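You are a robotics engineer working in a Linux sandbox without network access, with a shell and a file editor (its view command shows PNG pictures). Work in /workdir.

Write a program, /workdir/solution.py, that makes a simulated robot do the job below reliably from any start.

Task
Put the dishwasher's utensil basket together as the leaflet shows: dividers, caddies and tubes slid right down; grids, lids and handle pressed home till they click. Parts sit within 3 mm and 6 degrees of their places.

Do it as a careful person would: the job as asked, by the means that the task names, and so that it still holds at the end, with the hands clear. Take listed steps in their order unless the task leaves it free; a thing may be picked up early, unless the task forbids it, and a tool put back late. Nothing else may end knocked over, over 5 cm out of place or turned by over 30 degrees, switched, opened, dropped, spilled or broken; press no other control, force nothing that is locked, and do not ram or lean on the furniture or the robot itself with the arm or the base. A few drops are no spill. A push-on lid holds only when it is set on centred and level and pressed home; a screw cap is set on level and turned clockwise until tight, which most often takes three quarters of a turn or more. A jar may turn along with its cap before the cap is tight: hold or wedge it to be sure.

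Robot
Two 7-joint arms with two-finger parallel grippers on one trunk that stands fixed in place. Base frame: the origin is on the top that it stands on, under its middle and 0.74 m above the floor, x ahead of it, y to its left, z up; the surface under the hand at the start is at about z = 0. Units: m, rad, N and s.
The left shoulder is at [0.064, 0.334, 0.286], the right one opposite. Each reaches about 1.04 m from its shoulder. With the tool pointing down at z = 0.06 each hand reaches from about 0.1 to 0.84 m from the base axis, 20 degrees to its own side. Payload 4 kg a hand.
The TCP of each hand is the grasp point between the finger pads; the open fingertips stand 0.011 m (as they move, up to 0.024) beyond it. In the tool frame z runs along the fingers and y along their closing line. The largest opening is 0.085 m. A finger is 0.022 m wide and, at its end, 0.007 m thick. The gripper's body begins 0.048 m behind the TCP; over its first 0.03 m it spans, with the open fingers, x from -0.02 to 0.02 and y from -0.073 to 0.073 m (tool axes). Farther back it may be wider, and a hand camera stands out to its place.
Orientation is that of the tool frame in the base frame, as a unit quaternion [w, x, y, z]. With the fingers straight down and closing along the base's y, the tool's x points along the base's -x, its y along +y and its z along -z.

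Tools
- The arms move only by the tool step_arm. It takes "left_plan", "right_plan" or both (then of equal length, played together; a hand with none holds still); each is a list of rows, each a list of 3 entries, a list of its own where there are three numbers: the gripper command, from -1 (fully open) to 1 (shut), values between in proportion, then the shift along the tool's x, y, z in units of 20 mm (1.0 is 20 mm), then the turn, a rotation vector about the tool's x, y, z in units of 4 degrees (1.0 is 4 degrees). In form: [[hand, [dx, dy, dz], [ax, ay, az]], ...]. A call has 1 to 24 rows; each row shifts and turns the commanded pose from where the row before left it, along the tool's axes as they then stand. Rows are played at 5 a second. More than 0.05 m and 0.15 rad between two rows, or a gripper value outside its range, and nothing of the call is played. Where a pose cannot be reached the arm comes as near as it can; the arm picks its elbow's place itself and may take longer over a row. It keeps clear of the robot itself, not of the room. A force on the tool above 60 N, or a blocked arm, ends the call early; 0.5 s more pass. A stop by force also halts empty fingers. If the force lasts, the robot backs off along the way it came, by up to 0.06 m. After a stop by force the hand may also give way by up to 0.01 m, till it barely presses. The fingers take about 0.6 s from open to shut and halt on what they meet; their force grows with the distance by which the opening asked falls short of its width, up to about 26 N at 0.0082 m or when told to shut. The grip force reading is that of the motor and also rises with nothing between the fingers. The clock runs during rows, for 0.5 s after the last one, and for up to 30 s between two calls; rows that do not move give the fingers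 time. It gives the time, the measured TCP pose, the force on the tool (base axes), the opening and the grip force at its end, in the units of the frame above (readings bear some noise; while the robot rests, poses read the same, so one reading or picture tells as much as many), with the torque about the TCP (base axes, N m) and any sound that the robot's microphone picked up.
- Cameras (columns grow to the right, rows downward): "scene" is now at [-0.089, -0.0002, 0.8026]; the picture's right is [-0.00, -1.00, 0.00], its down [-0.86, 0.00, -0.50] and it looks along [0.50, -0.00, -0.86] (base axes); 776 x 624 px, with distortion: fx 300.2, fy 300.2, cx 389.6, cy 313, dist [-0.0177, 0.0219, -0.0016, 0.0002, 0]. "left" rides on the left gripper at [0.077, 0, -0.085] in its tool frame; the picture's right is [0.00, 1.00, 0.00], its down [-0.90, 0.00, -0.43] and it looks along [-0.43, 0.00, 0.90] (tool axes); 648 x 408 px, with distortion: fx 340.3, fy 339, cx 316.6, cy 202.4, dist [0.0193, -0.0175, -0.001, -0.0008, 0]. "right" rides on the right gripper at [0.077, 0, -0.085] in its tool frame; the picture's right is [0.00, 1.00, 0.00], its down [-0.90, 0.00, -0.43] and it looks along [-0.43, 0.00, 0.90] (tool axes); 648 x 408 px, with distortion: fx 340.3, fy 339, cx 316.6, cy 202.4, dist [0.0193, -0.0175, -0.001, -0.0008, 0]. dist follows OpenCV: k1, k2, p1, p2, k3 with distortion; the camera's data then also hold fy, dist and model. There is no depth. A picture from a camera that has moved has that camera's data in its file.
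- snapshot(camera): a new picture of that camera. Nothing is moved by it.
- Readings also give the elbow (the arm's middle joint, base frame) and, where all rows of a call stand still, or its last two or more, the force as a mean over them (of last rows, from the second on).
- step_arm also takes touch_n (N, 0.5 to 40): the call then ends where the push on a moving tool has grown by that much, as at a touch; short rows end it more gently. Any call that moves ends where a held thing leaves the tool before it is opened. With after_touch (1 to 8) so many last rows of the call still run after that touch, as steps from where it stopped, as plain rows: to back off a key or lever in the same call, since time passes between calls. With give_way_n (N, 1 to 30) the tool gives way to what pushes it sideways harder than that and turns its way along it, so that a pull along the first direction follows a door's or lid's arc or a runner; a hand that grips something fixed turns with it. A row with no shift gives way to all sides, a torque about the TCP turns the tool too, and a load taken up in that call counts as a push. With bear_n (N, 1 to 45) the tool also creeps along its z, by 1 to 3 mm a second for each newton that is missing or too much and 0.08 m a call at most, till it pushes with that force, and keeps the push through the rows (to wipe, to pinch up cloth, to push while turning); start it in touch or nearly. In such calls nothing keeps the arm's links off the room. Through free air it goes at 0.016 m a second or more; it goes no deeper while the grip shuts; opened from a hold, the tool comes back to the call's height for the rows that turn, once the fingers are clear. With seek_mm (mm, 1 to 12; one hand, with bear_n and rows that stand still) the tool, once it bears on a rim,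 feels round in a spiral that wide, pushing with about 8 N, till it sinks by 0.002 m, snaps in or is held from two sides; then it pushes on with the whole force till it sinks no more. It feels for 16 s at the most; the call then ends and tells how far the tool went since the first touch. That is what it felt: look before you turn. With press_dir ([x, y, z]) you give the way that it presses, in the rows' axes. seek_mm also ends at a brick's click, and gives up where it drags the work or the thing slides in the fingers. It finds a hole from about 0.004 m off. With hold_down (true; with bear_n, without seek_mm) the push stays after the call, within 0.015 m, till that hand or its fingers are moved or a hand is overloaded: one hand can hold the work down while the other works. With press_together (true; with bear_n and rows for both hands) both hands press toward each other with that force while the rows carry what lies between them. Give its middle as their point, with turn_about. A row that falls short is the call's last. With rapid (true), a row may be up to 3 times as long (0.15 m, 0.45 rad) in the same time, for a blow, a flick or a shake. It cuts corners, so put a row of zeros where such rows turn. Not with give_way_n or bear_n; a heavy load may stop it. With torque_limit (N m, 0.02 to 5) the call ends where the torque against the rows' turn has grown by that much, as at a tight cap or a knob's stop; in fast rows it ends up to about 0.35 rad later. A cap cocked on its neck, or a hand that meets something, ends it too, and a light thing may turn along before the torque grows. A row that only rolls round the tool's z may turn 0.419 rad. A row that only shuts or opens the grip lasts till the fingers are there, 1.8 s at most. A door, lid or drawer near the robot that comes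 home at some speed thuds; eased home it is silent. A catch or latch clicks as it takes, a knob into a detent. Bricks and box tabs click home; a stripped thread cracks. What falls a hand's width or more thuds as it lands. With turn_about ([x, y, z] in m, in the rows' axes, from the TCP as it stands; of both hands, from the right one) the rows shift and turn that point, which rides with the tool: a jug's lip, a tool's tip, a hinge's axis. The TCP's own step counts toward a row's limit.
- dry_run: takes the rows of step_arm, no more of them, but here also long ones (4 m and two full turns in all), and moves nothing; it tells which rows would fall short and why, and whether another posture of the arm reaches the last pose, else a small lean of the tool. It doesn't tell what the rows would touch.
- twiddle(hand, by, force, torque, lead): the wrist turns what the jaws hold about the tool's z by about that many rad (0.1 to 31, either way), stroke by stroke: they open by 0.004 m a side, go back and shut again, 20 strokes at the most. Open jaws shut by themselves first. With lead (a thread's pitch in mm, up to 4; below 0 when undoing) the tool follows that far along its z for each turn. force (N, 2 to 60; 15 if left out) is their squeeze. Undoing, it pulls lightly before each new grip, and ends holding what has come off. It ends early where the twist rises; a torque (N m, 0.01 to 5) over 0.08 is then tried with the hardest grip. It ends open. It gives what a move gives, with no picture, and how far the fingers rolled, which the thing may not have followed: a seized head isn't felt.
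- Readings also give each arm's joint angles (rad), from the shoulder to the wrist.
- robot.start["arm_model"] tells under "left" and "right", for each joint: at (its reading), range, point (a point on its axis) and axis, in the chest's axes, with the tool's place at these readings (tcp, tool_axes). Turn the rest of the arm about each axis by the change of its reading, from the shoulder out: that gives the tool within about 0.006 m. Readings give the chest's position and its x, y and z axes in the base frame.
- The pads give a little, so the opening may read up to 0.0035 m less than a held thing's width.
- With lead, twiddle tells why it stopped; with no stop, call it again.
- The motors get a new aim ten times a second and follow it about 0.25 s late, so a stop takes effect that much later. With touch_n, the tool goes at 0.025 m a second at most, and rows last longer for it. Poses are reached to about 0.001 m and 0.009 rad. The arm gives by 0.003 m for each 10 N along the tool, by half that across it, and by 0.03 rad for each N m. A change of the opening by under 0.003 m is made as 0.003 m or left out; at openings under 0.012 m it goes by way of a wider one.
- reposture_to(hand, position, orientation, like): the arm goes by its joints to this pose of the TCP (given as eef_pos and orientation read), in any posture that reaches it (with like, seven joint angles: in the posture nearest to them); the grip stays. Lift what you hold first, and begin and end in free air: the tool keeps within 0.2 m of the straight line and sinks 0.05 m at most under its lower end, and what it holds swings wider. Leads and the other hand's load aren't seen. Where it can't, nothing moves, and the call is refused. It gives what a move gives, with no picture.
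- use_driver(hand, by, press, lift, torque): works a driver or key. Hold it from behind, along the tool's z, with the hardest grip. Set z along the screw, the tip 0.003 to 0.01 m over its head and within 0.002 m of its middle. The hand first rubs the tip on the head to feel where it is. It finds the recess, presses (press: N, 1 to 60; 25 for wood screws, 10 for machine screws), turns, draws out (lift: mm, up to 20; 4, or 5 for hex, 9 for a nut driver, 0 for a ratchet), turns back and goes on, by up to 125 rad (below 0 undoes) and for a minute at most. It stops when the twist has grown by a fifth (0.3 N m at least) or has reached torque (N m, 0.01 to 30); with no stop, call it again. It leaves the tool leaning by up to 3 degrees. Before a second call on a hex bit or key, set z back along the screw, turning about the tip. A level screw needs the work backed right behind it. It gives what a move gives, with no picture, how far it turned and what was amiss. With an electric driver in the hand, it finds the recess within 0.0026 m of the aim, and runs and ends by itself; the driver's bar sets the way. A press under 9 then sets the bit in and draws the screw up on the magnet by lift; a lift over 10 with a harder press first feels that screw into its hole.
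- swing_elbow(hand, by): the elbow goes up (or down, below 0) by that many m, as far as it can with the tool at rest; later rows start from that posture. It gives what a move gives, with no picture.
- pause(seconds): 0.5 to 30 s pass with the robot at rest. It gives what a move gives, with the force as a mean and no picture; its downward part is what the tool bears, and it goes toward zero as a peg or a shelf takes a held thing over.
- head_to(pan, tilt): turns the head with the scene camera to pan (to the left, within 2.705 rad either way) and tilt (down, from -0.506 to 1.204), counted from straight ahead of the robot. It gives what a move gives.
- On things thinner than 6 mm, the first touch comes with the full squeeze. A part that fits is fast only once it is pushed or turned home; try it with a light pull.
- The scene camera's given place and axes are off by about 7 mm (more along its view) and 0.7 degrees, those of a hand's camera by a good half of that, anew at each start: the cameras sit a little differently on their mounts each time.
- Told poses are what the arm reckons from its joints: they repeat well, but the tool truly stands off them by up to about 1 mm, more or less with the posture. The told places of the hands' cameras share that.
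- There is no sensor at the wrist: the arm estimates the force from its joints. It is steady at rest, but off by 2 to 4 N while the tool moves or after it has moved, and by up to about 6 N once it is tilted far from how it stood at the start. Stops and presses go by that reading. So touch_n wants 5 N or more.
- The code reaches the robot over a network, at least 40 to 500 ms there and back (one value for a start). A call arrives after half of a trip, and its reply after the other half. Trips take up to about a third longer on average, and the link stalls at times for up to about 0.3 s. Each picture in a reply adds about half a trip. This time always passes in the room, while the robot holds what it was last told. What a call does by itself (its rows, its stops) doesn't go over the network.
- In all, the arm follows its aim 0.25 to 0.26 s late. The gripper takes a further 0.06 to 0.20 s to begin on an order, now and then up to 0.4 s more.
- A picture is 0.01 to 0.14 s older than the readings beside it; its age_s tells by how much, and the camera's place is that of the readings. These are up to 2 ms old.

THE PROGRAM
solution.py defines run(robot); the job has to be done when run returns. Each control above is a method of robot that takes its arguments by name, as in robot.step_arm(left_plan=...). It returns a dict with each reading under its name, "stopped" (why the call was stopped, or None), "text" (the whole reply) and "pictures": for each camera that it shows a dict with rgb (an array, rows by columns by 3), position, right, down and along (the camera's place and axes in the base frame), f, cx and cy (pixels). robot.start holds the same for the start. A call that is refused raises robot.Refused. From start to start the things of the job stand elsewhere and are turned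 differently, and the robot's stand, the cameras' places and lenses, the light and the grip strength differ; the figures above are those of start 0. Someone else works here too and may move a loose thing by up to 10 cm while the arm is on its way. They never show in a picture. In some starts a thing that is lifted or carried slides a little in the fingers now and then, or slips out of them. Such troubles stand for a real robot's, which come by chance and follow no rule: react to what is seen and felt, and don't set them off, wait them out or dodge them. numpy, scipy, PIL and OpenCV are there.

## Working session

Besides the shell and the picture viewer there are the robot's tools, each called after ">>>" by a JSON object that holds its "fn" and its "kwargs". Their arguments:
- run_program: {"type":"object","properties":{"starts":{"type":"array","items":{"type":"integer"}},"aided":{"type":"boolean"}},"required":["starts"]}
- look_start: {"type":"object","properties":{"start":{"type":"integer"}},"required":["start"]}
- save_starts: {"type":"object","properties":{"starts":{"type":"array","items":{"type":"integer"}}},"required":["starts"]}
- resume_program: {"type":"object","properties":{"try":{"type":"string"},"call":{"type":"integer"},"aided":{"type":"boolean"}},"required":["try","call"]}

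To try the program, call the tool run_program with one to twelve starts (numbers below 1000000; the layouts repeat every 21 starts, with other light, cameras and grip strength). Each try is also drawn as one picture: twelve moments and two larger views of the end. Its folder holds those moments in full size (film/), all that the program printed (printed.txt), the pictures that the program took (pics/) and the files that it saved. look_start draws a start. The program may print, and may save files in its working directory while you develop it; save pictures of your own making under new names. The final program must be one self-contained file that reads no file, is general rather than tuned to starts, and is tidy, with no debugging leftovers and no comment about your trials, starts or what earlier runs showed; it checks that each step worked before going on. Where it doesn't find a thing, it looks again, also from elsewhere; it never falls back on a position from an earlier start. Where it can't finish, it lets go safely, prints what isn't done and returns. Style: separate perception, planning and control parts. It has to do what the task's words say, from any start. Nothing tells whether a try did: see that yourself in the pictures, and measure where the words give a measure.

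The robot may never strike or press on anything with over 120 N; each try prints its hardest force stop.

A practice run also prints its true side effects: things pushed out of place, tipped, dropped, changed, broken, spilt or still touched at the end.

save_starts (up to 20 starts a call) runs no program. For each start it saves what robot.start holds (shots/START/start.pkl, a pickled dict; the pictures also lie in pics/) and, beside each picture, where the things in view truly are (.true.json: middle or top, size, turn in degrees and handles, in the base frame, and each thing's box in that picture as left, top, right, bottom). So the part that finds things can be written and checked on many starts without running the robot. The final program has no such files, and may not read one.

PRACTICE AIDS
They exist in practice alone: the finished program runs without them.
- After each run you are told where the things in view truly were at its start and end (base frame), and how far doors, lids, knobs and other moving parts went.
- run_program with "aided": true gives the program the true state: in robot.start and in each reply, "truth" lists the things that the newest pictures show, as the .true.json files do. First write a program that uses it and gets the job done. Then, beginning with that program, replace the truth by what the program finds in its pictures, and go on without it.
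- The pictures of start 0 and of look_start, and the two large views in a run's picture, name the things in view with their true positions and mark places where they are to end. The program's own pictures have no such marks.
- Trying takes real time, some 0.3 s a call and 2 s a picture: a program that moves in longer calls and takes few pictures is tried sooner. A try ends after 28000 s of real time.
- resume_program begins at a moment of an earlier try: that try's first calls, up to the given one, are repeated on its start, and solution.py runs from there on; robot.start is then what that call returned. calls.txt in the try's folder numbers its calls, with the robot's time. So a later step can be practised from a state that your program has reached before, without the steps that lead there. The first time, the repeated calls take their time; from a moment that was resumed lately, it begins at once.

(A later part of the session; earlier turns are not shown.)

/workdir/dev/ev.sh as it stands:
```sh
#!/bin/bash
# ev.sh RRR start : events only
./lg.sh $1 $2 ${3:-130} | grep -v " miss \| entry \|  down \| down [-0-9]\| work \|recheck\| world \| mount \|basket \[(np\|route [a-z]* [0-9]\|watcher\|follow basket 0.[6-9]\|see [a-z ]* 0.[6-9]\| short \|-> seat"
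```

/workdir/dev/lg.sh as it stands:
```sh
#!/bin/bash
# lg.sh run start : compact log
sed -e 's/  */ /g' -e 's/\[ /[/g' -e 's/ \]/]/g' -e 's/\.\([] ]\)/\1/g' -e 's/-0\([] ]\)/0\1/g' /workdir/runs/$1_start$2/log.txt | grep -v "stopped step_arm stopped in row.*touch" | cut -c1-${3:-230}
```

>>> {"fn": "run_program", "kwargs": {"starts": [113,115,116,119,120,121], "aided": true}}

```text
start 113: the program ran to its end; ended at 2299 s after 1013 calls; force stops 0; side effects: none; picture: runs/042_start113/film.png
truly, at the start (base frame, m): utensil basket middle [0.451, 0.161, 0.05], turned -92.0 degrees; basket divider middle [0.384, 0.519, 0.052], turned -89.0 degrees; side caddy middle [0.236, 0.495, 0.039], turned 1.0 degrees; chopstick tube middle [0.456, -0.14, 0.044], turned -180.0 degrees; basket divider middle [0.386, 0.444, 0.052], turned -89.0 degrees; side caddy middle [0.265, 0.413, 0.039], turned -130.0 degrees; chopstick tube middle [0.456, -0.22, 0.044], turned -180.0 degrees; caddy lid middle [0.36, -0.18, 0.017], turned -90.0 degrees; fork grid middle [0.245, -0.102, 0.017], turned -90.0 degrees; spoon grid middle [0.245, -0.18, 0.017], turned -90.0 degrees; caddy lid middle [0.36, -0.258, 0.017], turned -90.0 degrees; fork grid middle [0.245, -0.258, 0.017], turned -90.0 degrees; spoon grid middle [0.37, -0.102, 0.017], turned -90.0 degrees; basket handle middle [0.388, 0.368, 0.082], turned -89.0 degrees; grid tray middle [0.34, -0.18, 0.006], turned -90.0 degrees; utensil basket leaflet middle [0.63, 0.224, 0.133], turned -89.0 degrees
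truly, at the end (base frame, m): utensil basket middle [0.351, 0.147, 0.05], turned -93.0 degrees; basket divider middle [0.358, 0.2, 0.052], turned -93.0 degrees; side caddy middle [0.348, 0.017, 0.035], turned -93.0 degrees; chopstick tube middle [0.296, 0.202, 0.04], turned 177.0 degrees; basket divider middle [0.352, 0.095, 0.052], turned 87.0 degrees; side caddy middle [0.362, 0.278, 0.035], turned 87.0 degrees; chopstick tube middle [0.29, 0.098, 0.04], turned 177.0 degrees; caddy lid middle [0.362, 0.281, 0.075], turned -93.0 degrees; fork grid middle [0.351, 0.069, 0.105], turned -93.0 degrees; spoon grid middle [0.356, 0.173, 0.105], turned 87.0 degrees; caddy lid middle [0.347, 0.013, 0.075], turned -93.0 degrees; fork grid middle [0.359, 0.225, 0.105], turned -93.0 degrees; spoon grid middle [0.353, 0.121, 0.105], turned -93.0 degrees; basket handle middle [0.355, 0.147, 0.082], turned 87.0 degrees; checked napkin middle [0.13, -0.519, 0.017], its own corners [[0.077, -0.516, 0.025], [0.139, -0.607, 0.003], [0.106, -0.561, 0.032], [0.07, -0.408, 0.003]], 19% lying open; divider tray middle [0.326, 0.443, 0.012], turned -89.0 degrees
The basket is put together.

start 115: the program ran to its end; ended at 2051 s after 731 calls; force stops 0; side effects: none; picture: runs/042_start115/film.png
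truly, at the start (base frame, m): utensil basket middle [0.457, 0.091, 0.05], turned 93.0 degrees; basket divider middle [0.392, 0.521, 0.052], turned -94.0 degrees; side caddy middle [0.259, 0.528, 0.039], turned 152.0 degrees; chopstick tube middle [0.456, -0.14, 0.044], turned -180.0 degrees; basket divider middle [0.387, 0.446, 0.052], turned -94.0 degrees; side caddy middle [0.27, 0.377, 0.039], turned -47.0 degrees; chopstick tube middle [0.456, -0.22, 0.044], turned -180.0 degrees; caddy lid middle [0.36, -0.18, 0.017], turned -90.0 degrees; fork grid middle [0.081, -0.12, 0.013], turned 11.0 degrees; spoon grid middle [0.245, -0.18, 0.017], turned -90.0 degrees; caddy lid middle [0.36, -0.258, 0.017], turned -90.0 degrees; fork grid middle [0.245, -0.258, 0.017], turned -90.0 degrees; spoon grid middle [0.37, -0.102, 0.017], turned -90.0 degrees; basket handle middle [0.382, 0.37, 0.082], turned -94.0 degrees; utensil basket leaflet middle [0.627, 0.167, 0.133], turned -90.0 degrees; grid tray middle [0.34, -0.18, 0.006], turned -90.0 degrees
truly, at the end (base frame, m): utensil basket middle [0.321, 0.132, 0.05], turned 92.0 degrees; basket divider middle [0.32, 0.08, 0.052], turned -88.0 degrees; side caddy middle [0.322, 0.001, 0.035], turned -88.0 degrees; chopstick tube middle [0.378, 0.185, 0.04], turned 2.0 degrees; basket divider middle [0.317, 0.183, 0.052], turned 92.0 degrees; side caddy middle [0.315, 0.262, 0.035], turned 91.0 degrees; chopstick tube middle [0.381, 0.081, 0.04], turned 2.0 degrees; caddy lid middle [0.36, -0.18, 0.017], turned -90.0 degrees; fork grid middle [0.081, -0.12, 0.013], turned 11.0 degrees; spoon grid middle [0.319, 0.106, 0.105], turned 92.0 degrees; caddy lid middle [0.36, -0.258, 0.017], turned -90.0 degrees; fork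 grid middle [0.495, 0.123, 0.013], turned 90.0 degrees; spoon grid middle [0.317, 0.158, 0.105], turned -88.0 degrees; basket handle middle [0.318, 0.132, 0.082], turned -88.0 degrees; checked napkin middle [0.13, -0.519, 0.017], its own corners [[0.077, -0.516, 0.025], [0.139, -0.607, 0.003], [0.106, -0.561, 0.032], [0.07, -0.408, 0.003]], 19% lying open; divider tray middle [0.327, 0.45, 0.012], turned -94.0 degrees
The basket is put together.

start 116: the program ran to its end; ended at 2052 s after 938 calls; force stops 0; side effects: none; picture: runs/042_start116/film.png
truly, at the start (base frame, m): utensil basket middle [0.42, 0.09, 0.05], turned -103.0 degrees; side caddy middle [0.241, 0.457, 0.039], turned -87.0 degrees; chopstick tube middle [0.456, -0.19, 0.044], turned -180.0 degrees; basket divider middle [0.402, 0.4, 0.052], turned -91.0 degrees; side caddy middle [0.252, 0.348, 0.039], turned -1.0 degrees; chopstick tube middle [0.456, -0.27, 0.044], turned -180.0 degrees; caddy lid middle [0.36, -0.23, 0.017], turned -90.0 degrees; fork grid middle [0.27, -0.138, 0.017], turned 160.0 degrees; spoon grid middle [0.245, -0.23, 0.017], turned -90.0 degrees; caddy lid middle [0.36, -0.308, 0.017], turned -90.0 degrees; fork grid middle [0.245, -0.308, 0.017], turned -90.0 degrees; spoon grid middle [0.37, -0.152, 0.017], turned -90.0 degrees; basket handle middle [0.4, 0.323, 0.082], turned -91.0 degrees; utensil basket leaflet middle [0.631, 0.064, 0.133], turned -87.0 degrees; grid tray middle [0.34, -0.23, 0.006], turned -90.0 degrees
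truly, at the end (base frame, m): utensil basket middle [0.359, 0.111, 0.05], turned -120.0 degrees; basket divider middle [0.336, 0.063, 0.052], turned -120.0 degrees; side caddy middle [0.427, 0.222, 0.035], turned 59.0 degrees; chopstick tube middle [0.283, 0.094, 0.04], turned 150.0 degrees; basket divider middle [0.387, 0.154, 0.052], turned -120.0 degrees; side caddy middle [0.298, -0.005, 0.035], turned -119.0 degrees; chopstick tube middle [0.335, 0.184, 0.04], turned 150.0 degrees; caddy lid middle [0.429, 0.225, 0.075], turned -121.0 degrees; fork grid middle [0.323, 0.041, 0.105], turned -120.0 degrees; spoon grid middle [0.375, 0.131, 0.105], turned -120.0 degrees; caddy lid middle [0.296, -0.009, 0.075], turned 61.0 degrees; fork grid middle [0.401, 0.176, 0.105], turned -120.0 degrees; spoon grid middle [0.349, 0.086, 0.105], turned -120.0 degrees; basket handle middle [0.362, 0.109, 0.082], turned -120.0 degrees; checked napkin middle [0.13, -0.569, 0.017], its own corners [[0.077, -0.566, 0.025], [0.139, -0.657, 0.003], [0.106, -0.611, 0.032], [0.07, -0.458, 0.003]], 19% lying open; divider tray middle [0.342, 0.401, 0.012], turned -91.0 degrees
The basket is put together.

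start 119: the program ran to its end; ended at 1927 s after 939 calls; force stops 0; side effects: none; picture: runs/042_start119/film.png
truly, at the start (base frame, m): utensil basket middle [0.437, 0.142, 0.05], turned -78.0 degrees; basket divider middle [0.403, 0.521, 0.052], turned -90.0 degrees; side caddy middle [0.291, 0.52, 0.039], turned 8.0 degrees; chopstick tube middle [0.456, -0.14, 0.044], turned -180.0 degrees; basket divider middle [0.403, 0.446, 0.052], turned -90.0 degrees; side caddy middle [0.284, 0.407, 0.039], turned 159.0 degrees; chopstick tube middle [0.456, -0.22, 0.044], turned -180.0 degrees; caddy lid middle [0.36, -0.18, 0.017], turned -90.0 degrees; fork grid middle [0.245, -0.102, 0.017], turned -90.0 degrees; spoon grid middle [0.245, -0.18, 0.017], turned -90.0 degrees; caddy lid middle [0.36, -0.258, 0.017], turned -90.0 degrees; fork grid middle [0.245, -0.258, 0.017], turned -90.0 degrees; spoon grid middle [0.37, -0.102, 0.017], turned -90.0 degrees; basket handle middle [0.403, 0.37, 0.082], turned -90.0 degrees; utensil basket leaflet middle [0.63, 0.105, 0.133], turned -89.0 degrees; grid tray middle [0.34, -0.18, 0.006], turned -90.0 degrees
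truly, at the end (base frame, m): utensil basket middle [0.439, 0.144, 0.05], turned -77.0 degrees; basket divider middle [0.432, 0.196, 0.052], turned 103.0 degrees; side caddy middle [0.472, 0.017, 0.035], turned -77.0 degrees; chopstick tube middle [0.395, 0.081, 0.04], turned -167.0 degrees; basket divider middle [0.454, 0.094, 0.052], turned -77.0 degrees; side caddy middle [0.414, 0.272, 0.035], turned 103.0 degrees; chopstick tube middle [0.372, 0.182, 0.04], turned -167.0 degrees; caddy lid middle [0.473, 0.014, 0.075], turned 103.0 degrees; fork grid middle [0.46, 0.068, 0.105], turned -77.0 degrees; spoon grid middle [0.437, 0.17, 0.105], turned -77.0 degrees; caddy lid middle [0.414, 0.276, 0.075], turned -77.0 degrees; fork grid middle [0.426, 0.221, 0.105], turned -77.0 degrees; spoon grid middle [0.449, 0.119, 0.105], turned -77.0 degrees; basket handle middle [0.443, 0.145, 0.082], turned -77.0 degrees; checked napkin middle [0.13, -0.519, 0.017], its own corners [[0.077, -0.516, 0.025], [0.139, -0.607, 0.003], [0.106, -0.561, 0.032], [0.07, -0.408, 0.003]], 19% lying open; divider tray middle [0.343, 0.446, 0.012], turned -90.0 degrees
The basket is put together.

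start 120: the program ran to its end; ended at 1984 s after 836 calls; force stops 0; side effects: none; picture: runs/042_start120/film.png
truly, at the start (base frame, m): utensil basket middle [0.445, 0.146, 0.05], turned -89.0 degrees; basket divider middle [0.427, 0.522, 0.052], turned -91.0 degrees; side caddy middle [0.293, 0.522, 0.039], turned 145.0 degrees; chopstick tube middle [0.443, -0.19, 0.044], turned 173.0 degrees; basket divider middle [0.426, 0.447, 0.052], turned -91.0 degrees; side caddy middle [0.24, 0.393, 0.039], turned 17.0 degrees; chopstick tube middle [0.433, -0.269, 0.044], turned 173.0 degrees; caddy lid middle [0.343, -0.217, 0.017], turned -97.0 degrees; fork grid middle [0.146, -0.11, 0.015], turned -83.0 degrees; spoon grid middle [0.266, -0.201, 0.017], turned -1.0 degrees; caddy lid middle [0.333, -0.295, 0.017], turned -97.0 degrees; fork grid middle [0.219, -0.28, 0.017], turned -97.0 degrees; spoon grid middle [0.363, -0.141, 0.017], turned -97.0 degrees; basket handle middle [0.424, 0.37, 0.082], turned -91.0 degrees; utensil basket leaflet middle [0.64, 0.135, 0.133], turned -90.0 degrees; grid tray middle [0.323, -0.215, 0.006], turned -97.0 degrees
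truly, at the end (base frame, m): utensil basket middle [0.443, 0.145, 0.05], turned -89.0 degrees; basket divider middle [0.445, 0.197, 0.052], turned -89.0 degrees; side caddy middle [0.45, 0.015, 0.035], turned -89.0 degrees; chopstick tube middle [0.387, 0.092, 0.04], turned -179.0 degrees; basket divider middle [0.448, 0.093, 0.052], turned 91.0 degrees; side caddy middle [0.444, 0.276, 0.035], turned 91.0 degrees; chopstick tube middle [0.384, 0.196, 0.04], turned -179.0 degrees; caddy lid middle [0.45, 0.011, 0.075], turned 91.0 degrees; fork grid middle [0.445, 0.223, 0.105], turned 91.0 degrees; spoon grid middle [0.446, 0.171, 0.105], turned -89.0 degrees; caddy lid middle [0.444, 0.28, 0.075], turned -89.0 degrees; fork grid middle [0.448, 0.067, 0.105], turned 91.0 degrees; spoon grid middle [0.447, 0.119, 0.105], turned 91.0 degrees; basket handle middle [0.446, 0.145, 0.082], turned -89.0 degrees; checked napkin middle [0.13, -0.519, 0.017], its own corners [[0.077, -0.516, 0.025], [0.139, -0.607, 0.003], [0.106, -0.561, 0.032], [0.07, -0.408, 0.003]], 19% lying open; divider tray middle [0.366, 0.448, 0.012], turned -91.0 degrees
The basket is put together.

start 121: the program ran to its end; ended at 1902 s after 910 calls; force stops 0; side effects: none; picture: runs/042_start121/film.png
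truly, at the start (base frame, m): utensil basket middle [0.427, 0.082, 0.05], turned -96.0 degrees; basket divider middle [0.416, 0.5, 0.052], turned -87.0 degrees; chopstick tube middle [0.456, -0.14, 0.044], turned -180.0 degrees; basket divider middle [0.42, 0.425, 0.052], turned -87.0 degrees; side caddy middle [0.315, 0.355, 0.039], turned -46.0 degrees; chopstick tube middle [0.456, -0.22, 0.044], turned -180.0 degrees; caddy lid middle [0.36, -0.18, 0.017], turned -90.0 degrees; fork grid middle [0.245, -0.102, 0.017], turned -90.0 degrees; spoon grid middle [0.172, -0.178, 0.016], turned -74.0 degrees; caddy lid middle [0.36, -0.258, 0.017], turned -90.0 degrees; fork grid middle [0.245, -0.258, 0.017], turned -90.0 degrees; spoon grid middle [0.37, -0.102, 0.017], turned -90.0 degrees; basket handle middle [0.424, 0.349, 0.082], turned -87.0 degrees; utensil basket leaflet middle [0.635, 0.057, 0.133], turned -91.0 degrees; grid tray middle [0.34, -0.18, 0.006], turned -90.0 degrees
truly, at the end (base frame, m): utensil basket middle [0.426, 0.113, 0.05], turned -98.0 degrees; basket divider middle [0.423, 0.062, 0.052], turned 82.0 degrees; side caddy middle [0.413, -0.017, 0.035], turned -98.0 degrees; chopstick tube middle [0.376, 0.172, 0.04], turned 173.0 degrees; basket divider middle [0.436, 0.164, 0.052], turned -98.0 degrees; side caddy middle [0.447, 0.242, 0.035], turned 83.0 degrees; chopstick tube middle [0.362, 0.069, 0.04], turned 172.0 degrees; caddy lid middle [0.412, -0.02, 0.075], turned -98.0 degrees; fork grid middle [0.419, 0.036, 0.105], turned 82.0 degrees; spoon grid middle [0.433, 0.139, 0.105], turned 82.0 degrees; caddy lid middle [0.447, 0.246, 0.075], turned 83.0 degrees; fork grid middle [0.44, 0.19, 0.105], turned -98.0 degrees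; spoon grid middle [0.426, 0.087, 0.105], turned -98.0 degrees; basket handle middle [0.43, 0.113, 0.082], turned -98.0 degrees; checked napkin middle [0.13, -0.519, 0.017], its own corners [[0.077, -0.516, 0.025], [0.139, -0.607, 0.003], [0.106, -0.561, 0.032], [0.07, -0.408, 0.003]], 19% lying open; divider tray middle [0.36, 0.422, 0.012], turned -87.0 degrees
The basket is put together.
```

```bash
cd /workdir/dev; cat cfg.txt; grep -E "TROUBLE|GIVEN|tip out|drag|Traceback|slide" ../runs/042_start115/log.txt | uniq | head -40; cat ../runs/042_start115/printed.txt | tail -30
```

```text
dict(seed=31, prob={'default':0.25, 'divider':0, 'caddy':0.6, 'tube':0.5, 'handle':0.5}, when=(2,8), to=('way','way','way','rim'))
 161.9 c56 p17 slide basket left [-20.  20.   0.   0.   0.   0.]
 483.1 c172 p40 TROUBLE the spoon grid slipped out of the fingers
 824.3 c300 p66 TROUBLE the fork grid slipped out of the fingers
 942.1 c338 p78 tip out None
 942.1 c338 p78 GIVEN UP the basket can't be tipped out
1024.5 c364 p86 tip out None
1024.5 c364 p86 GIVEN UP the basket can't be tipped out
1076.6 c381 p87 TROUBLE the caddy slipped out of the fingers
1271.2 c451 p101 TROUBLE the caddy slipped out of the fingers
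1579.0 c554 p124 TROUBLE the tube slipped out of the fingers
1719.9 c604 p137 slide basket left [-115.   20.    0.    0.    0.    0.]
The basket is put together.
```

```bash
cd /workdir/dev; ./ev.sh 042 115 200 | head -150; wc -l src/*
```

```text
 161.9 c56 p17 slide basket left [-20 20 0 0 0 0]
 208.9 c64 p18 gripped 0.0068 [-0.3 0.3 -0.3 0 0.2 0.1]
 216.6 c69 p19 slid 0.74 [0.9 -0.3 0.1 0 0 0]
 216.6 c69 p19 == divider left from [0.388 0.447 0.051] seat lean 0 cost 0.0
 235.9 c79 p20 gripped 0.0029 [0.1 -0.5 -0.1 0.1 -0.2 -0.1]
 297.9 c108 p28 seat 0.74 [0.5 0 -0.2 0.2 -0.3 0.1] truth[0.7, 1.2, -0.3, -0.2] tilt 0
 297.9 c108 p28 == divider left from [0.393 0.522 0.052] seat lean 0 cost 0.0
 333.5 c117 p29 gripped 0.0029 [-0.1 -0.4 -0.3 -0.2 -0.2 0.2]
 408.3 c150 p39 seat 0.73 [-0.6 -0.2 0 0.2 -0.1 0.1] truth[0.8, 0.6, -0.0, -0.2] tilt 0
 408.3 c150 p39 == spoon grid right from [0.371 -0.102 0.017] seat lean 0 cost 0.0
 439.9 c159 p40 gripped 0.006 [0 -0.3 -0.8 0.2 0.2 0]
 477.6 c169 p40 INJECT at way
 477.6 c171 p40 INJECT spoon grid [0.4 -0.051 0.153]
 483.1 c172 p40 TROUBLE the spoon grid slipped out of the fingers
 513.6 c185 p44 seated? spoon grid 0.0 truth[27.0, 161.1, 89.8, 9.7] tilt 0
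 513.6 c185 p44 seated? spoon grid 0.0 truth[29.9, 108.1, 91.3, 8.3] tilt 0
 513.6 c185 p44 tumbled spoon grid 1.03 0.99 0.85 [0.407 -0.024 0.014] 0 1 truth[0.8, -0.1, 1.0, 0.1] tilt 0
 513.6 c185 p44 == spoon grid left from [0.407 -0.024 0.014] seat lean 0 cost 0.0
 543.7 c191 p45 see spoon grid 0.49 [-1.1 0.8 0.5 0 -0.1 0.5] truth[-0.3, 0.7, 1.6, 0.6] tilt 0
 589.4 c199 p46 gripped 0.006 [0.4 0 0.2 0.1 0 0]
 645.3 c225 p52 pressed True
 652.8 c231 p54 seat 0.7 [-0.1 -0.1 0.3 0.1 0.3 -0.1] truth[0.5, 1.0, 0.1, -0.5] tilt 0
 652.8 c231 p54 == spoon grid right from [0.247 -0.179 0.018] seat lean 12 cost 1.0
 686.9 c240 p55 gripped 0.006 [-0.3 -0.5 -0.5 -0.2 0.3 0.2]
 752.7 c273 p63 pressed True
 760.2 c279 p65 seat 0.76 [0.2 0 1 0.1 -0.1 -0.1] truth[1.1, -0.4, 0.9, 0.2] tilt 0
 760.2 c279 p65 == fork grid left from [0.246 -0.258 0.017] seat lean 2 cost 1.5
 786.1 c288 p66 gripped 0.006 [-0.4 0.5 -0.6 0 -0.1 0]
 819.0 c297 p66 INJECT at rim
 819.0 c299 p66 INJECT fork grid [0.452 0.131 0.153]
 824.3 c300 p66 TROUBLE the fork grid slipped out of the fingers
 853.9 c313 p70 seated? fork grid 0.0 truth[-88.8, 65.3, 81.2, 1.8] tilt 148
 853.9 c313 p70 seated? fork grid 0.0 truth[-82.5, -90.5, 81.8, 1.4] tilt 148
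 853.9 c313 p70 tumbled fork grid 0.33 0.59 0.5 [0.518 0.117 0.018] 124 -30 truth[-0.4, -5.7, -4.0, -27.2] tilt 148
 942.1 c338 p78 seated? fork grid 0.0 truth[-87.8, 65.0, 82.2, 1.0] tilt 148
 942.1 c338 p78 seated? fork grid 0.0 truth[-81.1, -91.1, 83.2, 1.6] tilt 148
 942.1 c338 p78 tip out None
 942.1 c338 p78 GIVEN UP the basket can't be tipped out
1024.5 c364 p86 seated? fork grid 0.0 truth[-87.0, 65.1, 82.2, 1.2] tilt 148
1024.5 c364 p86 seated? fork grid 0.0 truth[-81.0, -91.2, 83.0, 1.2] tilt 148
1024.5 c364 p86 tip out None
1024.5 c364 p86 GIVEN UP the basket can't be tipped out
1024.5 c364 p86 == caddy left from [0.26 0.529 0.037] seat lean 1 cost 0.0
1060.4 c373 p87 gripped 0.056 [0.1 -0.2 0.5 -0.1 0.2 0]
1071.5 c378 p87 INJECT at way
1071.5 c380 p87 INJECT caddy [0.369 0.125 0.16]
1076.6 c381 p87 TROUBLE the caddy slipped out of the fingers
1111.1 c394 p91 seated? caddy 0.0 truth[160.2, -135.7, -3.1, 137.2] tilt 0
1111.1 c394 p91 seated? caddy 0.0 truth[173.0, -86.2, 7.1, 178.4] tilt 90
1111.1 c394 p91 tumbled caddy 0.82 0.92 0.72 [0.263 0.067 0.027] 90 -1 truth[0.5, 0.7, -0.6, 0.4] tilt 90
1111.1 c394 p91 == caddy left from [0.271 0.378 0.038] seat lean 12 cost 1.5
1156.2 c403 p92 gripped 0.056 [-0.5 0.6 0.7 0.2 -0.1 0.2]
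1222.2 c432 p100 seat 0.67 [0.1 0.1 -0.5 -0.1 -0.1 -0.1] truth[0.8, 2.1, -0.6, -0.5] tilt 0
1222.2 c432 p100 == caddy left from [0.263 0.067 0.027] PINCH57 lean 0 cost 1.1
1251.4 c443 p101 gripped 0.058 [-0.2 0.2 0.2 -0.1 -0.2 0]
1253.0 c444 p101 -> HANDOVER [0.346 0.021 0.246] -154 -1.4
1265.9 c448 p101 INJECT at rim
1265.9 c450 p101 INJECT caddy [0.46 0.121 0.184]
1271.2 c451 p101 TROUBLE the caddy slipped out of the fingers
1314.3 c464 p105 seated? caddy 0.0 truth[-81.5, -107.8, -22.7, 80.7] tilt 95
1314.3 c464 p105 tumbled caddy 0.56 0.35 0.54 [0.516 0.089 0.061] 97 -2 truth[-2.4, 0.8, 1.1, 168.5] tilt 95
1380.0 c476 p109 tumbled caddy 1.23 0.53 0.71 [0.519 0.089 0.061] 95 0 truth[0.6, 0.5, 1.3, 0.2] tilt 95
1380.0 c476 p109 == caddy left from [0.519 0.089 0.061] PINCH70 lean 5 cost 1.3
1413.1 c483 p110 gripped 0.0699 [-0.1 -0.5 0 -0.1 -0.1 0]
1414.7 c484 p110 -> HANDOVER [0.347 0.023 0.246] 161 -1.4
1443.8 c497 p113 gripped 0.056 [0.5 -0.5 0.2 -0.3 -0.1 -0.1]
1516.4 c533 p123 seat 0.75 [0 0.4 -0.3 0.1 -0.1 -0.1] truth[1.5, 0.3, -0.4, 0.2] tilt 0
1516.4 c533 p123 == tube right from [0.457 -0.14 0.043] seat lean 13 cost 1.5
1548.6 c545 p124 gripped 0.0227 [0.1 -0.6 0 -0.3 0 0.2]
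1573.9 c551 p124 INJECT at rim
1573.9 c553 p124 INJECT tube [0.429 0.131 0.18]
1579.0 c554 p124 TROUBLE the tube slipped out of the fingers
1618.8 c568 p128 seated? tube 0.35 truth[-12.3, -3.6, 14.8, 5.4] tilt 68
1618.8 c568 p128 seated? tube 0.0 truth[-9.0, -106.2, 14.4, 7.1] tilt 68
1618.8 c568 p128 tumbled tube 0.34 0.44 0.66 [0.504 0.168 0.03] 72 2 truth[1.0, 0.2, 4.5, -3.9] tilt 68
1618.8 c568 p128 == tube right from [0.456 -0.221 0.044] seat lean 13 cost 1.5
1663.1 c577 p129 gripped 0.0227 [0 0.4 0.7 0.2 0.2 -0.1]
1719.9 c604 p137 seat 0.56 [-1 0.2 -1 -0.1 1.3 0.8] truth[-0.3, 0.9, -1.0, -0.6] tilt 0
1719.9 c604 p137 slide basket left [-115 20 0 0 0 0]
1753.3 c615 p138 gripped 0.0029 [-0.4 0.1 0.2 -0.2 0.1 -0.1]
1764.6 c620 p139 slid 0.54 [1 0.6 0 0 0 -0.1]
1802.8 c633 p143 seated? tube 0.0 truth[-1.5, 104.3, 0.5, -1.7] tilt 0
1802.8 c633 p143 tumbled tube 0.76 0.6 0.68 [0.499 0.18 0.019] 81 2 truth[0.4, 0.5, 2.0, 0.1] tilt 81
1802.8 c633 p143 == tube right from [0.499 0.18 0.019] PINCH31 lean 10 cost 4.8
1847.2 c644 p144 gripped 0.0308 [-0.2 -0.2 0.7 0.1 0.1 0]
1848.9 c645 p144 -> HANDOVER [0.367 -0.026 0.24] -148 -0.5
1881.2 c659 p147 gripped 0.0231 [1 0.1 -0.2 0.1 0 -0.2]
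1950.2 c688 p155 seat 0.66 [-0.9 -0.3 -0.7 0.5 1.3 -0.1] truth[0.3, 1.0, -0.8, 0.4] tilt 0
1950.2 c688 p155 == handle left from [0.382 0.373 0.08] seat lean 2 cost 0.0
1977.1 c697 p156 gripped 0.0096 [0.2 -0.1 -0.1 -0.1 -0.2 -0.1]
2031.6 c723 p162 pressed True
2039.3 c729 p164 seat 0.58 [-0.2 -0.1 -0.6 -0.1 0.4 -0.1] truth[0.1, -0.1, -0.9, -0.5] tilt 0
2051.2 c731 p164 cpu 265
   130 src/a_geometry.py
   243 src/b_shapes.py
   337 src/c_vision.py
   609 src/d_finding.py
    74 src/e_kinematics.py
   206 src/f_world.py
   217 src/g_routes.py
   287 src/h_ways.py
   210 src/i_arm.py
   163 src/j_scout.py
   372 src/k_fitter.py
   216 src/l_job.py
  3064 total
```

```bash
cd /workdir/dev; cat src/l_job.py; ./lg.sh 042 115 220 | awk '$1>760 && $1<1030' | uniq | head -70
```

```text
from k_fitter import *  #DEV


# ======================================================================
# The job
# ======================================================================

PATIENCE = 40       # looks, moves and tries that may go by without a part being seated


class GivenUp(Exception):
    pass


class Job:
    def __init__(self, robot):
        readings = dict(robot.start)
        self.arms = [Arm(robot, readings, name) for name in ("left", "right")]
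        self.world = World()
        self.space = Space(self.world, self.arms)
        self.planner = Planner(self.world, self.space)
        self.pilot = Pilot(self.space)
        self.scout = Scout(self.world, self.space, self.pilot)
        self.handler = Handler(self.world, self.space, self.pilot)
        self.fitter = Fitter(self.world, self.space, self.pilot, self.handler)
        self.doubtful_place = None      # where to look before going on
        self.basket_place = None        # where the basket stood before it was lifted
        self.searches, self.slides, self.tippings = 0, 0, 0

    def run(self):
        try:
            self.scout.first_look()
            while self.world.next_seats():
                self.fill_one_seat()
        except Exception as reason:
            print("Stopped:", reason)
            note(traceback.format_exc())  #LOG
        self.finish()

    def fill_one_seat(self):
        seats = self.world.next_seats()
        self.searches, self.planner.failed = 0, []
        for _ in range(PATIENCE):
            try:
                self.advance(self.world.next_seats())
            except Trouble as trouble:
                note("TROUBLE", trouble)  #LOG
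                self.doubtful_place = self.doubtful_place if trouble.place is None else trouble.place
                if isinstance(trouble, Slipped) and trouble.body is not self.world.basket:
                    self.world.things.remove(trouble.body)
            if any(seat.part for seat in seats):
                return
        raise GivenUp(f"a {seats[0].shape.name} could not be put in")

    def advance(self, seats):
        """Does the next thing that is needed to fill one of the seats."""
        world, shape = self.world, seats[0].shape
        if self.doubtful_place is not None:
            return self.look_again()
        holder = next((arm for arm in self.arms if arm.load), None)
        if holder:
            return self.pass_on(holder, seats)
        parts = world.loose(shape)
        for seat, part in product(seats, parts):
            home = world.host(seat).pose @ seat.pose
            if world.lodges_in(seat, part) and (seat.clicked or not self.planner.failures_at(home)):
                with self.remembering(home):
                    return self.press_home(seat, part)
        if world.missing(shape) and (self.searches < 3 or not parts):
            return self.search(shape)
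        strays = list(filter(world.is_astray, parts))
        if not strays:
            self.make_room()
        pick = self.planner.best_pick(strays or parts, seats)
        if strays and shape in INNER_PARTS and (pick is None or len(self.planner.failed) > 1):
            return self.tip_out()
        if pick is None:
            return self.free_up(max(strays or parts, key=lambda part: part.middle[2]))
        note_pick(pick)  #LOG
        with self.remembering(pick.part.pose @ pick.grip.pose):
            self.handler.pick(pick)
        return self.pass_on(pick.arm, seats)

    def look_again(self):
        place, self.doubtful_place = self.doubtful_place, None
        self.scout.look_around(place)

    @contextmanager
    def remembering(self, pose):
        """Notes a failure against this pose, so that another way is tried next."""
        try:
            yield
        except Slipped:
            raise
        except Trouble:
            self.planner.failed.append(pose)
            raise

    def pass_on(self, arm, seats):
        """Takes the held part to a seat, or to where it can be gripped better."""
        part = arm.load
        placing = part.shape is seats[0].shape and self.planner.onward(arm, part, arm.grip, seats)
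        note_placing(placing)  #LOG
        if not placing:
            return self.lay_down(arm)
        if placing.seat:
            with self.remembering(self.world.host(placing.seat).pose @ placing.goal @ arm.grip.pose):
                return self.fitter.mount(arm, placing)
        arm.grip = replace(arm.grip, changes=arm.grip.changes + 1)
        with self.remembering(placing.goal @ arm.grip.pose):
            return self.handler.hand_over(arm, placing) if placing.taking else self.handler.set_down(arm, placing.goal)

    def lay_down(self, arm):
        if arm.load is self.world.basket:
            goal = self.planner.basket_return(arm, self.basket_place)
            note("basket back", tw(self.basket_place, goal))  #LOG
        else:
            goal = self.planner.laying(arm, arm.load, arm.grip)
        if goal is None:
            raise GivenUp(f"there is no room to lay the {arm.load.shape.name} down")
        with self.remembering(goal @ arm.grip.pose):
            self.handler.set_down(arm, goal)
        self.doubtful_place = goal[:3, 3]

    def free_up(self, part):
        """Where no hand gets at a part: slides the basket away from it, or else drags it into the open."""
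        if any(self.make_room([Solid(part.pose, part.shape.bounds, room * MM)]) for room in (80, 45)):
            self.doubtful_place = part.middle
            return
        plan = self.planner.dragging(part)
        if not plan:
            self.planner.failed = []
            self.world.things.remove(part)
            raise Trouble(f"no hand gets at the {part.shape.name}", part.middle)
        pick, move = plan
        note("drag", pick.arm.name, np.round(part.middle, 3), np.round(move, 3), round(pick.cost, 1))  #LOG
        self.planner.forget_failures_near(part.middle + move)
        self.planner.failed.append(part.pose @ pick.grip.pose)
        self.doubtful_place = part.middle + move / 2
        self.handler.drag(pick, move)

    def press_home(self, seat, part):
        pick = cheapest(self.planner.picks(part, seating_grips(part.shape)))
        if pick is None:
            raise Trouble(f"no hand gets at the {part.shape.name} to press it home")
        self.fitter.press_home(pick, seat)
        self.fitter.confirm(self.scout.views_of(part.middle), seat, part)

    def search(self, shape):
        """Looks over the whole table for a part; if it isn't there, it may be hidden in the basket."""
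        self.searches += 1
        if self.searches > 4:
            raise GivenUp(f"a {shape.name} is nowhere to be seen")
        if self.searches % 2 == 0 and shape in INNER_PARTS:
            self.tip_out()
        else:
            self.scout.search_table(0.3 + 0.04 * self.searches)

    def tip_out(self):
        """Pours what lies loose in the basket onto the table."""
        world, self.tippings = self.world, self.tippings + 1
        if self.tippings > 6:
            raise GivenUp("tipping the basket out doesn't help")
        for seat in [seat for seat in world.seats if seat.part and seat.shape is DIVIDER]:
            self.lay_aside(world.vacate(seat))
        strays = [part for shape in PARTS for part in world.loose(shape) if world.is_astray(part)]
        plan = self.planner.pouring()
        note("tip out", plan and (plan[0].arm.name, plan[1], np.round(plan[0].grip.pose[:3, 3] / MM)))  #LOG
        if plan is None:
            raise GivenUp("the basket can't be tipped out")
        (pick, spot, tools), self.basket_place = plan, world.basket.pose
        with self.remembering(pick.part.pose @ pick.grip.pose):
            self.handler.pick(pick)
        world.things = [body for body in world.things if body not in strays]
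        self.doubtful_place = (spot + self.basket_place[:3, 3]) / 2
        with self.remembering(tools[0]):
            self.handler.pour(pick.arm, tools)
        self.planner.failed = []

    def lay_aside(self, divider):
        """Takes a divider from its slot to the table if a hand gets at it, lest it fall out on another part."""
        pick = cheapest(self.planner.picks(divider, seating_grips(DIVIDER)))
        if pick:
            note_pick(pick)  #LOG
            with suppress(Trouble):
                self.handler.draw_out(pick)
            if pick.arm.load:
                self.lay_down(pick.arm)
                self.look_again()

    def make_room(self, in_the_way=()):
        """Slides the basket aside if it is too near other things or these solids; tells whether it did."""
        plan = self.slides < 6 and self.planner.basket_slide(list(in_the_way))
        if plan:
            pick, goal = plan
            self.slides += 1
            note("slide basket", pick.arm.name, tw(self.world.basket.pose, goal))  #LOG
            with self.remembering(pick.part.pose @ pick.grip.pose):
                self.handler.slide_basket(pick, goal)
        return bool(plan)

    def finish(self):
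        """Lets go of whatever is held, takes the hands clear and tells what is left to do."""
        for arm, release in product(self.arms, (self.lay_down, self.handler.set_down_below)):
            with suppress(Exception):
                if arm.load:
                    release(arm)
        for arm in self.arms:
            with suppress(Exception):
                self.pilot.make_way_for(arm)
        left = [seat.shape.name for seat in self.world.seats if not seat.part]
        print("Not done: " + ", ".join(left) if left else "The basket is put together.")


def run(robot):
    Job(robot).run()
 760.2 c279 p65 seat 0.76 [0.2 0 1 0.1 -0.1 -0.1] truth[1.1, -0.4, 0.9, 0.2] tilt 0
 760.2 c279 p65 == fork grid left from [0.246 -0.258 0.017] seat lean 2 cost 1.5
 779.4 c285 p66 see fork grid 0.73 [-0.2 0.8 0.2 1.3 -0.1 0.1] truth[0.5, 0.9, 0.7, -0.1] tilt 0
 786.1 c288 p66 gripped 0.006 [-0.4 0.5 -0.6 0 -0.1 0]
 787.7 c289 p66 -> seat [0.078 0 0.092] 0 0.0
 799.7 c292 p66 route right 2
 808.5 c294 p66 watcher [0.32 0.15 0.27]
 808.5 c294 p66 route right 2
 819.0 c297 p66 INJECT at rim
 819.0 c299 p66 INJECT fork grid [0.452 0.131 0.153]
 824.3 c300 p66 TROUBLE the fork grid slipped out of the fingers
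 853.9 c313 p70 follow basket 0.67 [-0.7 0.9 0.1 0 0 0] truth[1.0, 0.5, 9.0, 0.3] tilt 0
 853.9 c313 p70 recheck caddy 0.65 [0.4 0 -0.2 0 -0.1 0.2]
 853.9 c313 p70 recheck tube 0.58 [-0.2 -1.2 -0.3 -0.2 0 2]
 853.9 c313 p70 recheck tube 0.54 [-0.6 0.1 0.2 0.2 0.3 1]
 853.9 c313 p70 recheck caddy lid 0.61 [-0.5 -0.3 -0.2 -0.2 0 -0.2]
 853.9 c313 p70 recheck caddy lid 0.64 [0 0.2 -0.1 0.2 0.1 -0.3]
 853.9 c313 p70 recheck tray 0.61 [-0.7 1.2 -0.2 -0.2 0 0]
 853.9 c313 p70 seated? fork grid 0.0 truth[-88.8, 65.3, 81.2, 1.8] tilt 148
 853.9 c313 p70 seated? fork grid 0.0 truth[-82.5, -90.5, 81.8, 1.4] tilt 148
 853.9 c313 p70 tumbled fork grid 0.33 0.59 0.5 [0.518 0.117 0.018] 124 -30 truth[-0.4, -5.7, -4.0, -27.2] tilt 148
 853.9 c313 p70 world basket(436,110,59|92) leaflet(606,166,133|-0) caddy(271,378,38|-46) caddy(260,529,37|152) tube(457,-141,42|-178) tube(456,-220,44|180) fork grid(82,-118,12|-170) tray(329,453,4|-94) tray(341,-179,4|
 942.1 c338 p78 follow basket 0.72 [0.7 -0.4 -0.1 0 0 0] truth[1.7, 0.0, 8.8, 0.3] tilt 0
 942.1 c338 p78 recheck caddy 0.65 [-0.5 0.1 0.2 0 0.1 -0.5]
 942.1 c338 p78 recheck caddy 0.66 [-0.2 -0.4 0 -0.2 0.1 0]
 942.1 c338 p78 recheck tube 0.71 [0.5 1.2 0.5 0.3 0.1 -0.3]
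 942.1 c338 p78 recheck tube 0.76 [1 0.3 0.1 0.2 -0.3 -0.1]
 942.1 c338 p78 recheck fork grid 0.8 [-0.7 -0.2 -0.2 -0.1 0.2 0.4]
 942.1 c338 p78 recheck caddy lid 0.73 [1 0.1 -0.2 -0.2 -0.2 0]
 942.1 c338 p78 recheck caddy lid 0.72 [0.5 -0.3 0.2 0.5 -0.4 0.2]
 942.1 c338 p78 recheck handle 0.66 [0.3 -0.5 0.3 -0.3 -0.1 0.1]
 942.1 c338 p78 recheck tray 0.57 [0.5 0 -1.6 -0.7 0 -0.1]
 942.1 c338 p78 recheck tray 0.43 [1.4 0.5 -0.9 -0.1 0.1 -0.2]
 942.1 c338 p78 seated? fork grid 0.0 truth[-87.8, 65.0, 82.2, 1.0] tilt 148
 942.1 c338 p78 seated? fork grid 0.0 truth[-81.1, -91.1, 83.2, 1.6] tilt 148
 942.1 c338 p78 world basket(437,110,59|92) leaflet(606,166,133|-0) caddy(271,378,38|-47) caddy(260,529,37|152) tube(457,-140,43|-178) tube(457,-220,44|180) fork grid(81,-118,12|-169) tray(330,453,2|-94) tray(341,-179,4|
 942.1 c338 p78 tip out None
 942.1 c338 p78 GIVEN UP the basket can't be tipped out
1024.5 c364 p86 follow basket 0.72 [0.1 0.1 0 0 0 0] truth[1.8, 0.1, 8.9, 0.3] tilt 0
1024.5 c364 p86 recheck caddy 0.64 [-0.2 -0.1 0.1 0 0.1 0]
1024.5 c364 p86 recheck caddy 0.67 [-0.1 0 0 0.1 0.1 0]
1024.5 c364 p86 recheck tube 0.7 [-0.1 0.3 0.3 -0.1 0.1 -0.1]
1024.5 c364 p86 recheck tube 0.77 [0.3 0.4 0.2 0.1 -0.1 0.3]
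1024.5 c364 p86 recheck fork grid 0.79 [-0.2 0.1 -0.1 0 0.1 0]
1024.5 c364 p86 recheck caddy lid 0.64 [0.2 -0.1 0.1 0.1 -0.2 -0.1]
1024.5 c364 p86 recheck caddy lid 0.66 [0.2 0.2 0.3 0.3 -0.2 0]
1024.5 c364 p86 recheck divider 0.46 [-0.9 0.2 -0.1 0 -0.1 0.2]
1024.5 c364 p86 recheck divider 0.72 [0.4 -1.1 0.1 -0.4 0.2 0.1]
1024.5 c364 p86 recheck handle 0.66 [0 0.1 0 0.1 0 -0.1]
1024.5 c364 p86 recheck tray 0.57 [0.1 -0.2 -0.5 -0.1 0 0.1]
1024.5 c364 p86 recheck tray 0.36 [1.5 0.7 -0.8 -0.2 0.2 -0.2]
1024.5 c364 p86 seated? fork grid 0.0 truth[-87.0, 65.1, 82.2, 1.2] tilt 148
1024.5 c364 p86 seated? fork grid 0.0 truth[-81.0, -91.2, 83.0, 1.2] tilt 148
1024.5 c364 p86 world basket(437,110,59|92) leaflet(606,166,133|-0) caddy(271,378,38|-47) caddy(260,529,37|152) tube(457,-140,43|-178) tube(457,-220,44|-180) fork grid(81,-118,12|-169) tray(330,452,2|-94) tray(341,-179,4
1024.5 c364 p86 tip out None
1024.5 c364 p86 GIVEN UP the basket can't be tipped out
1024.5 c364 p86 == caddy left from [0.26 0.529 0.037] seat lean 1 cost 0.0
```

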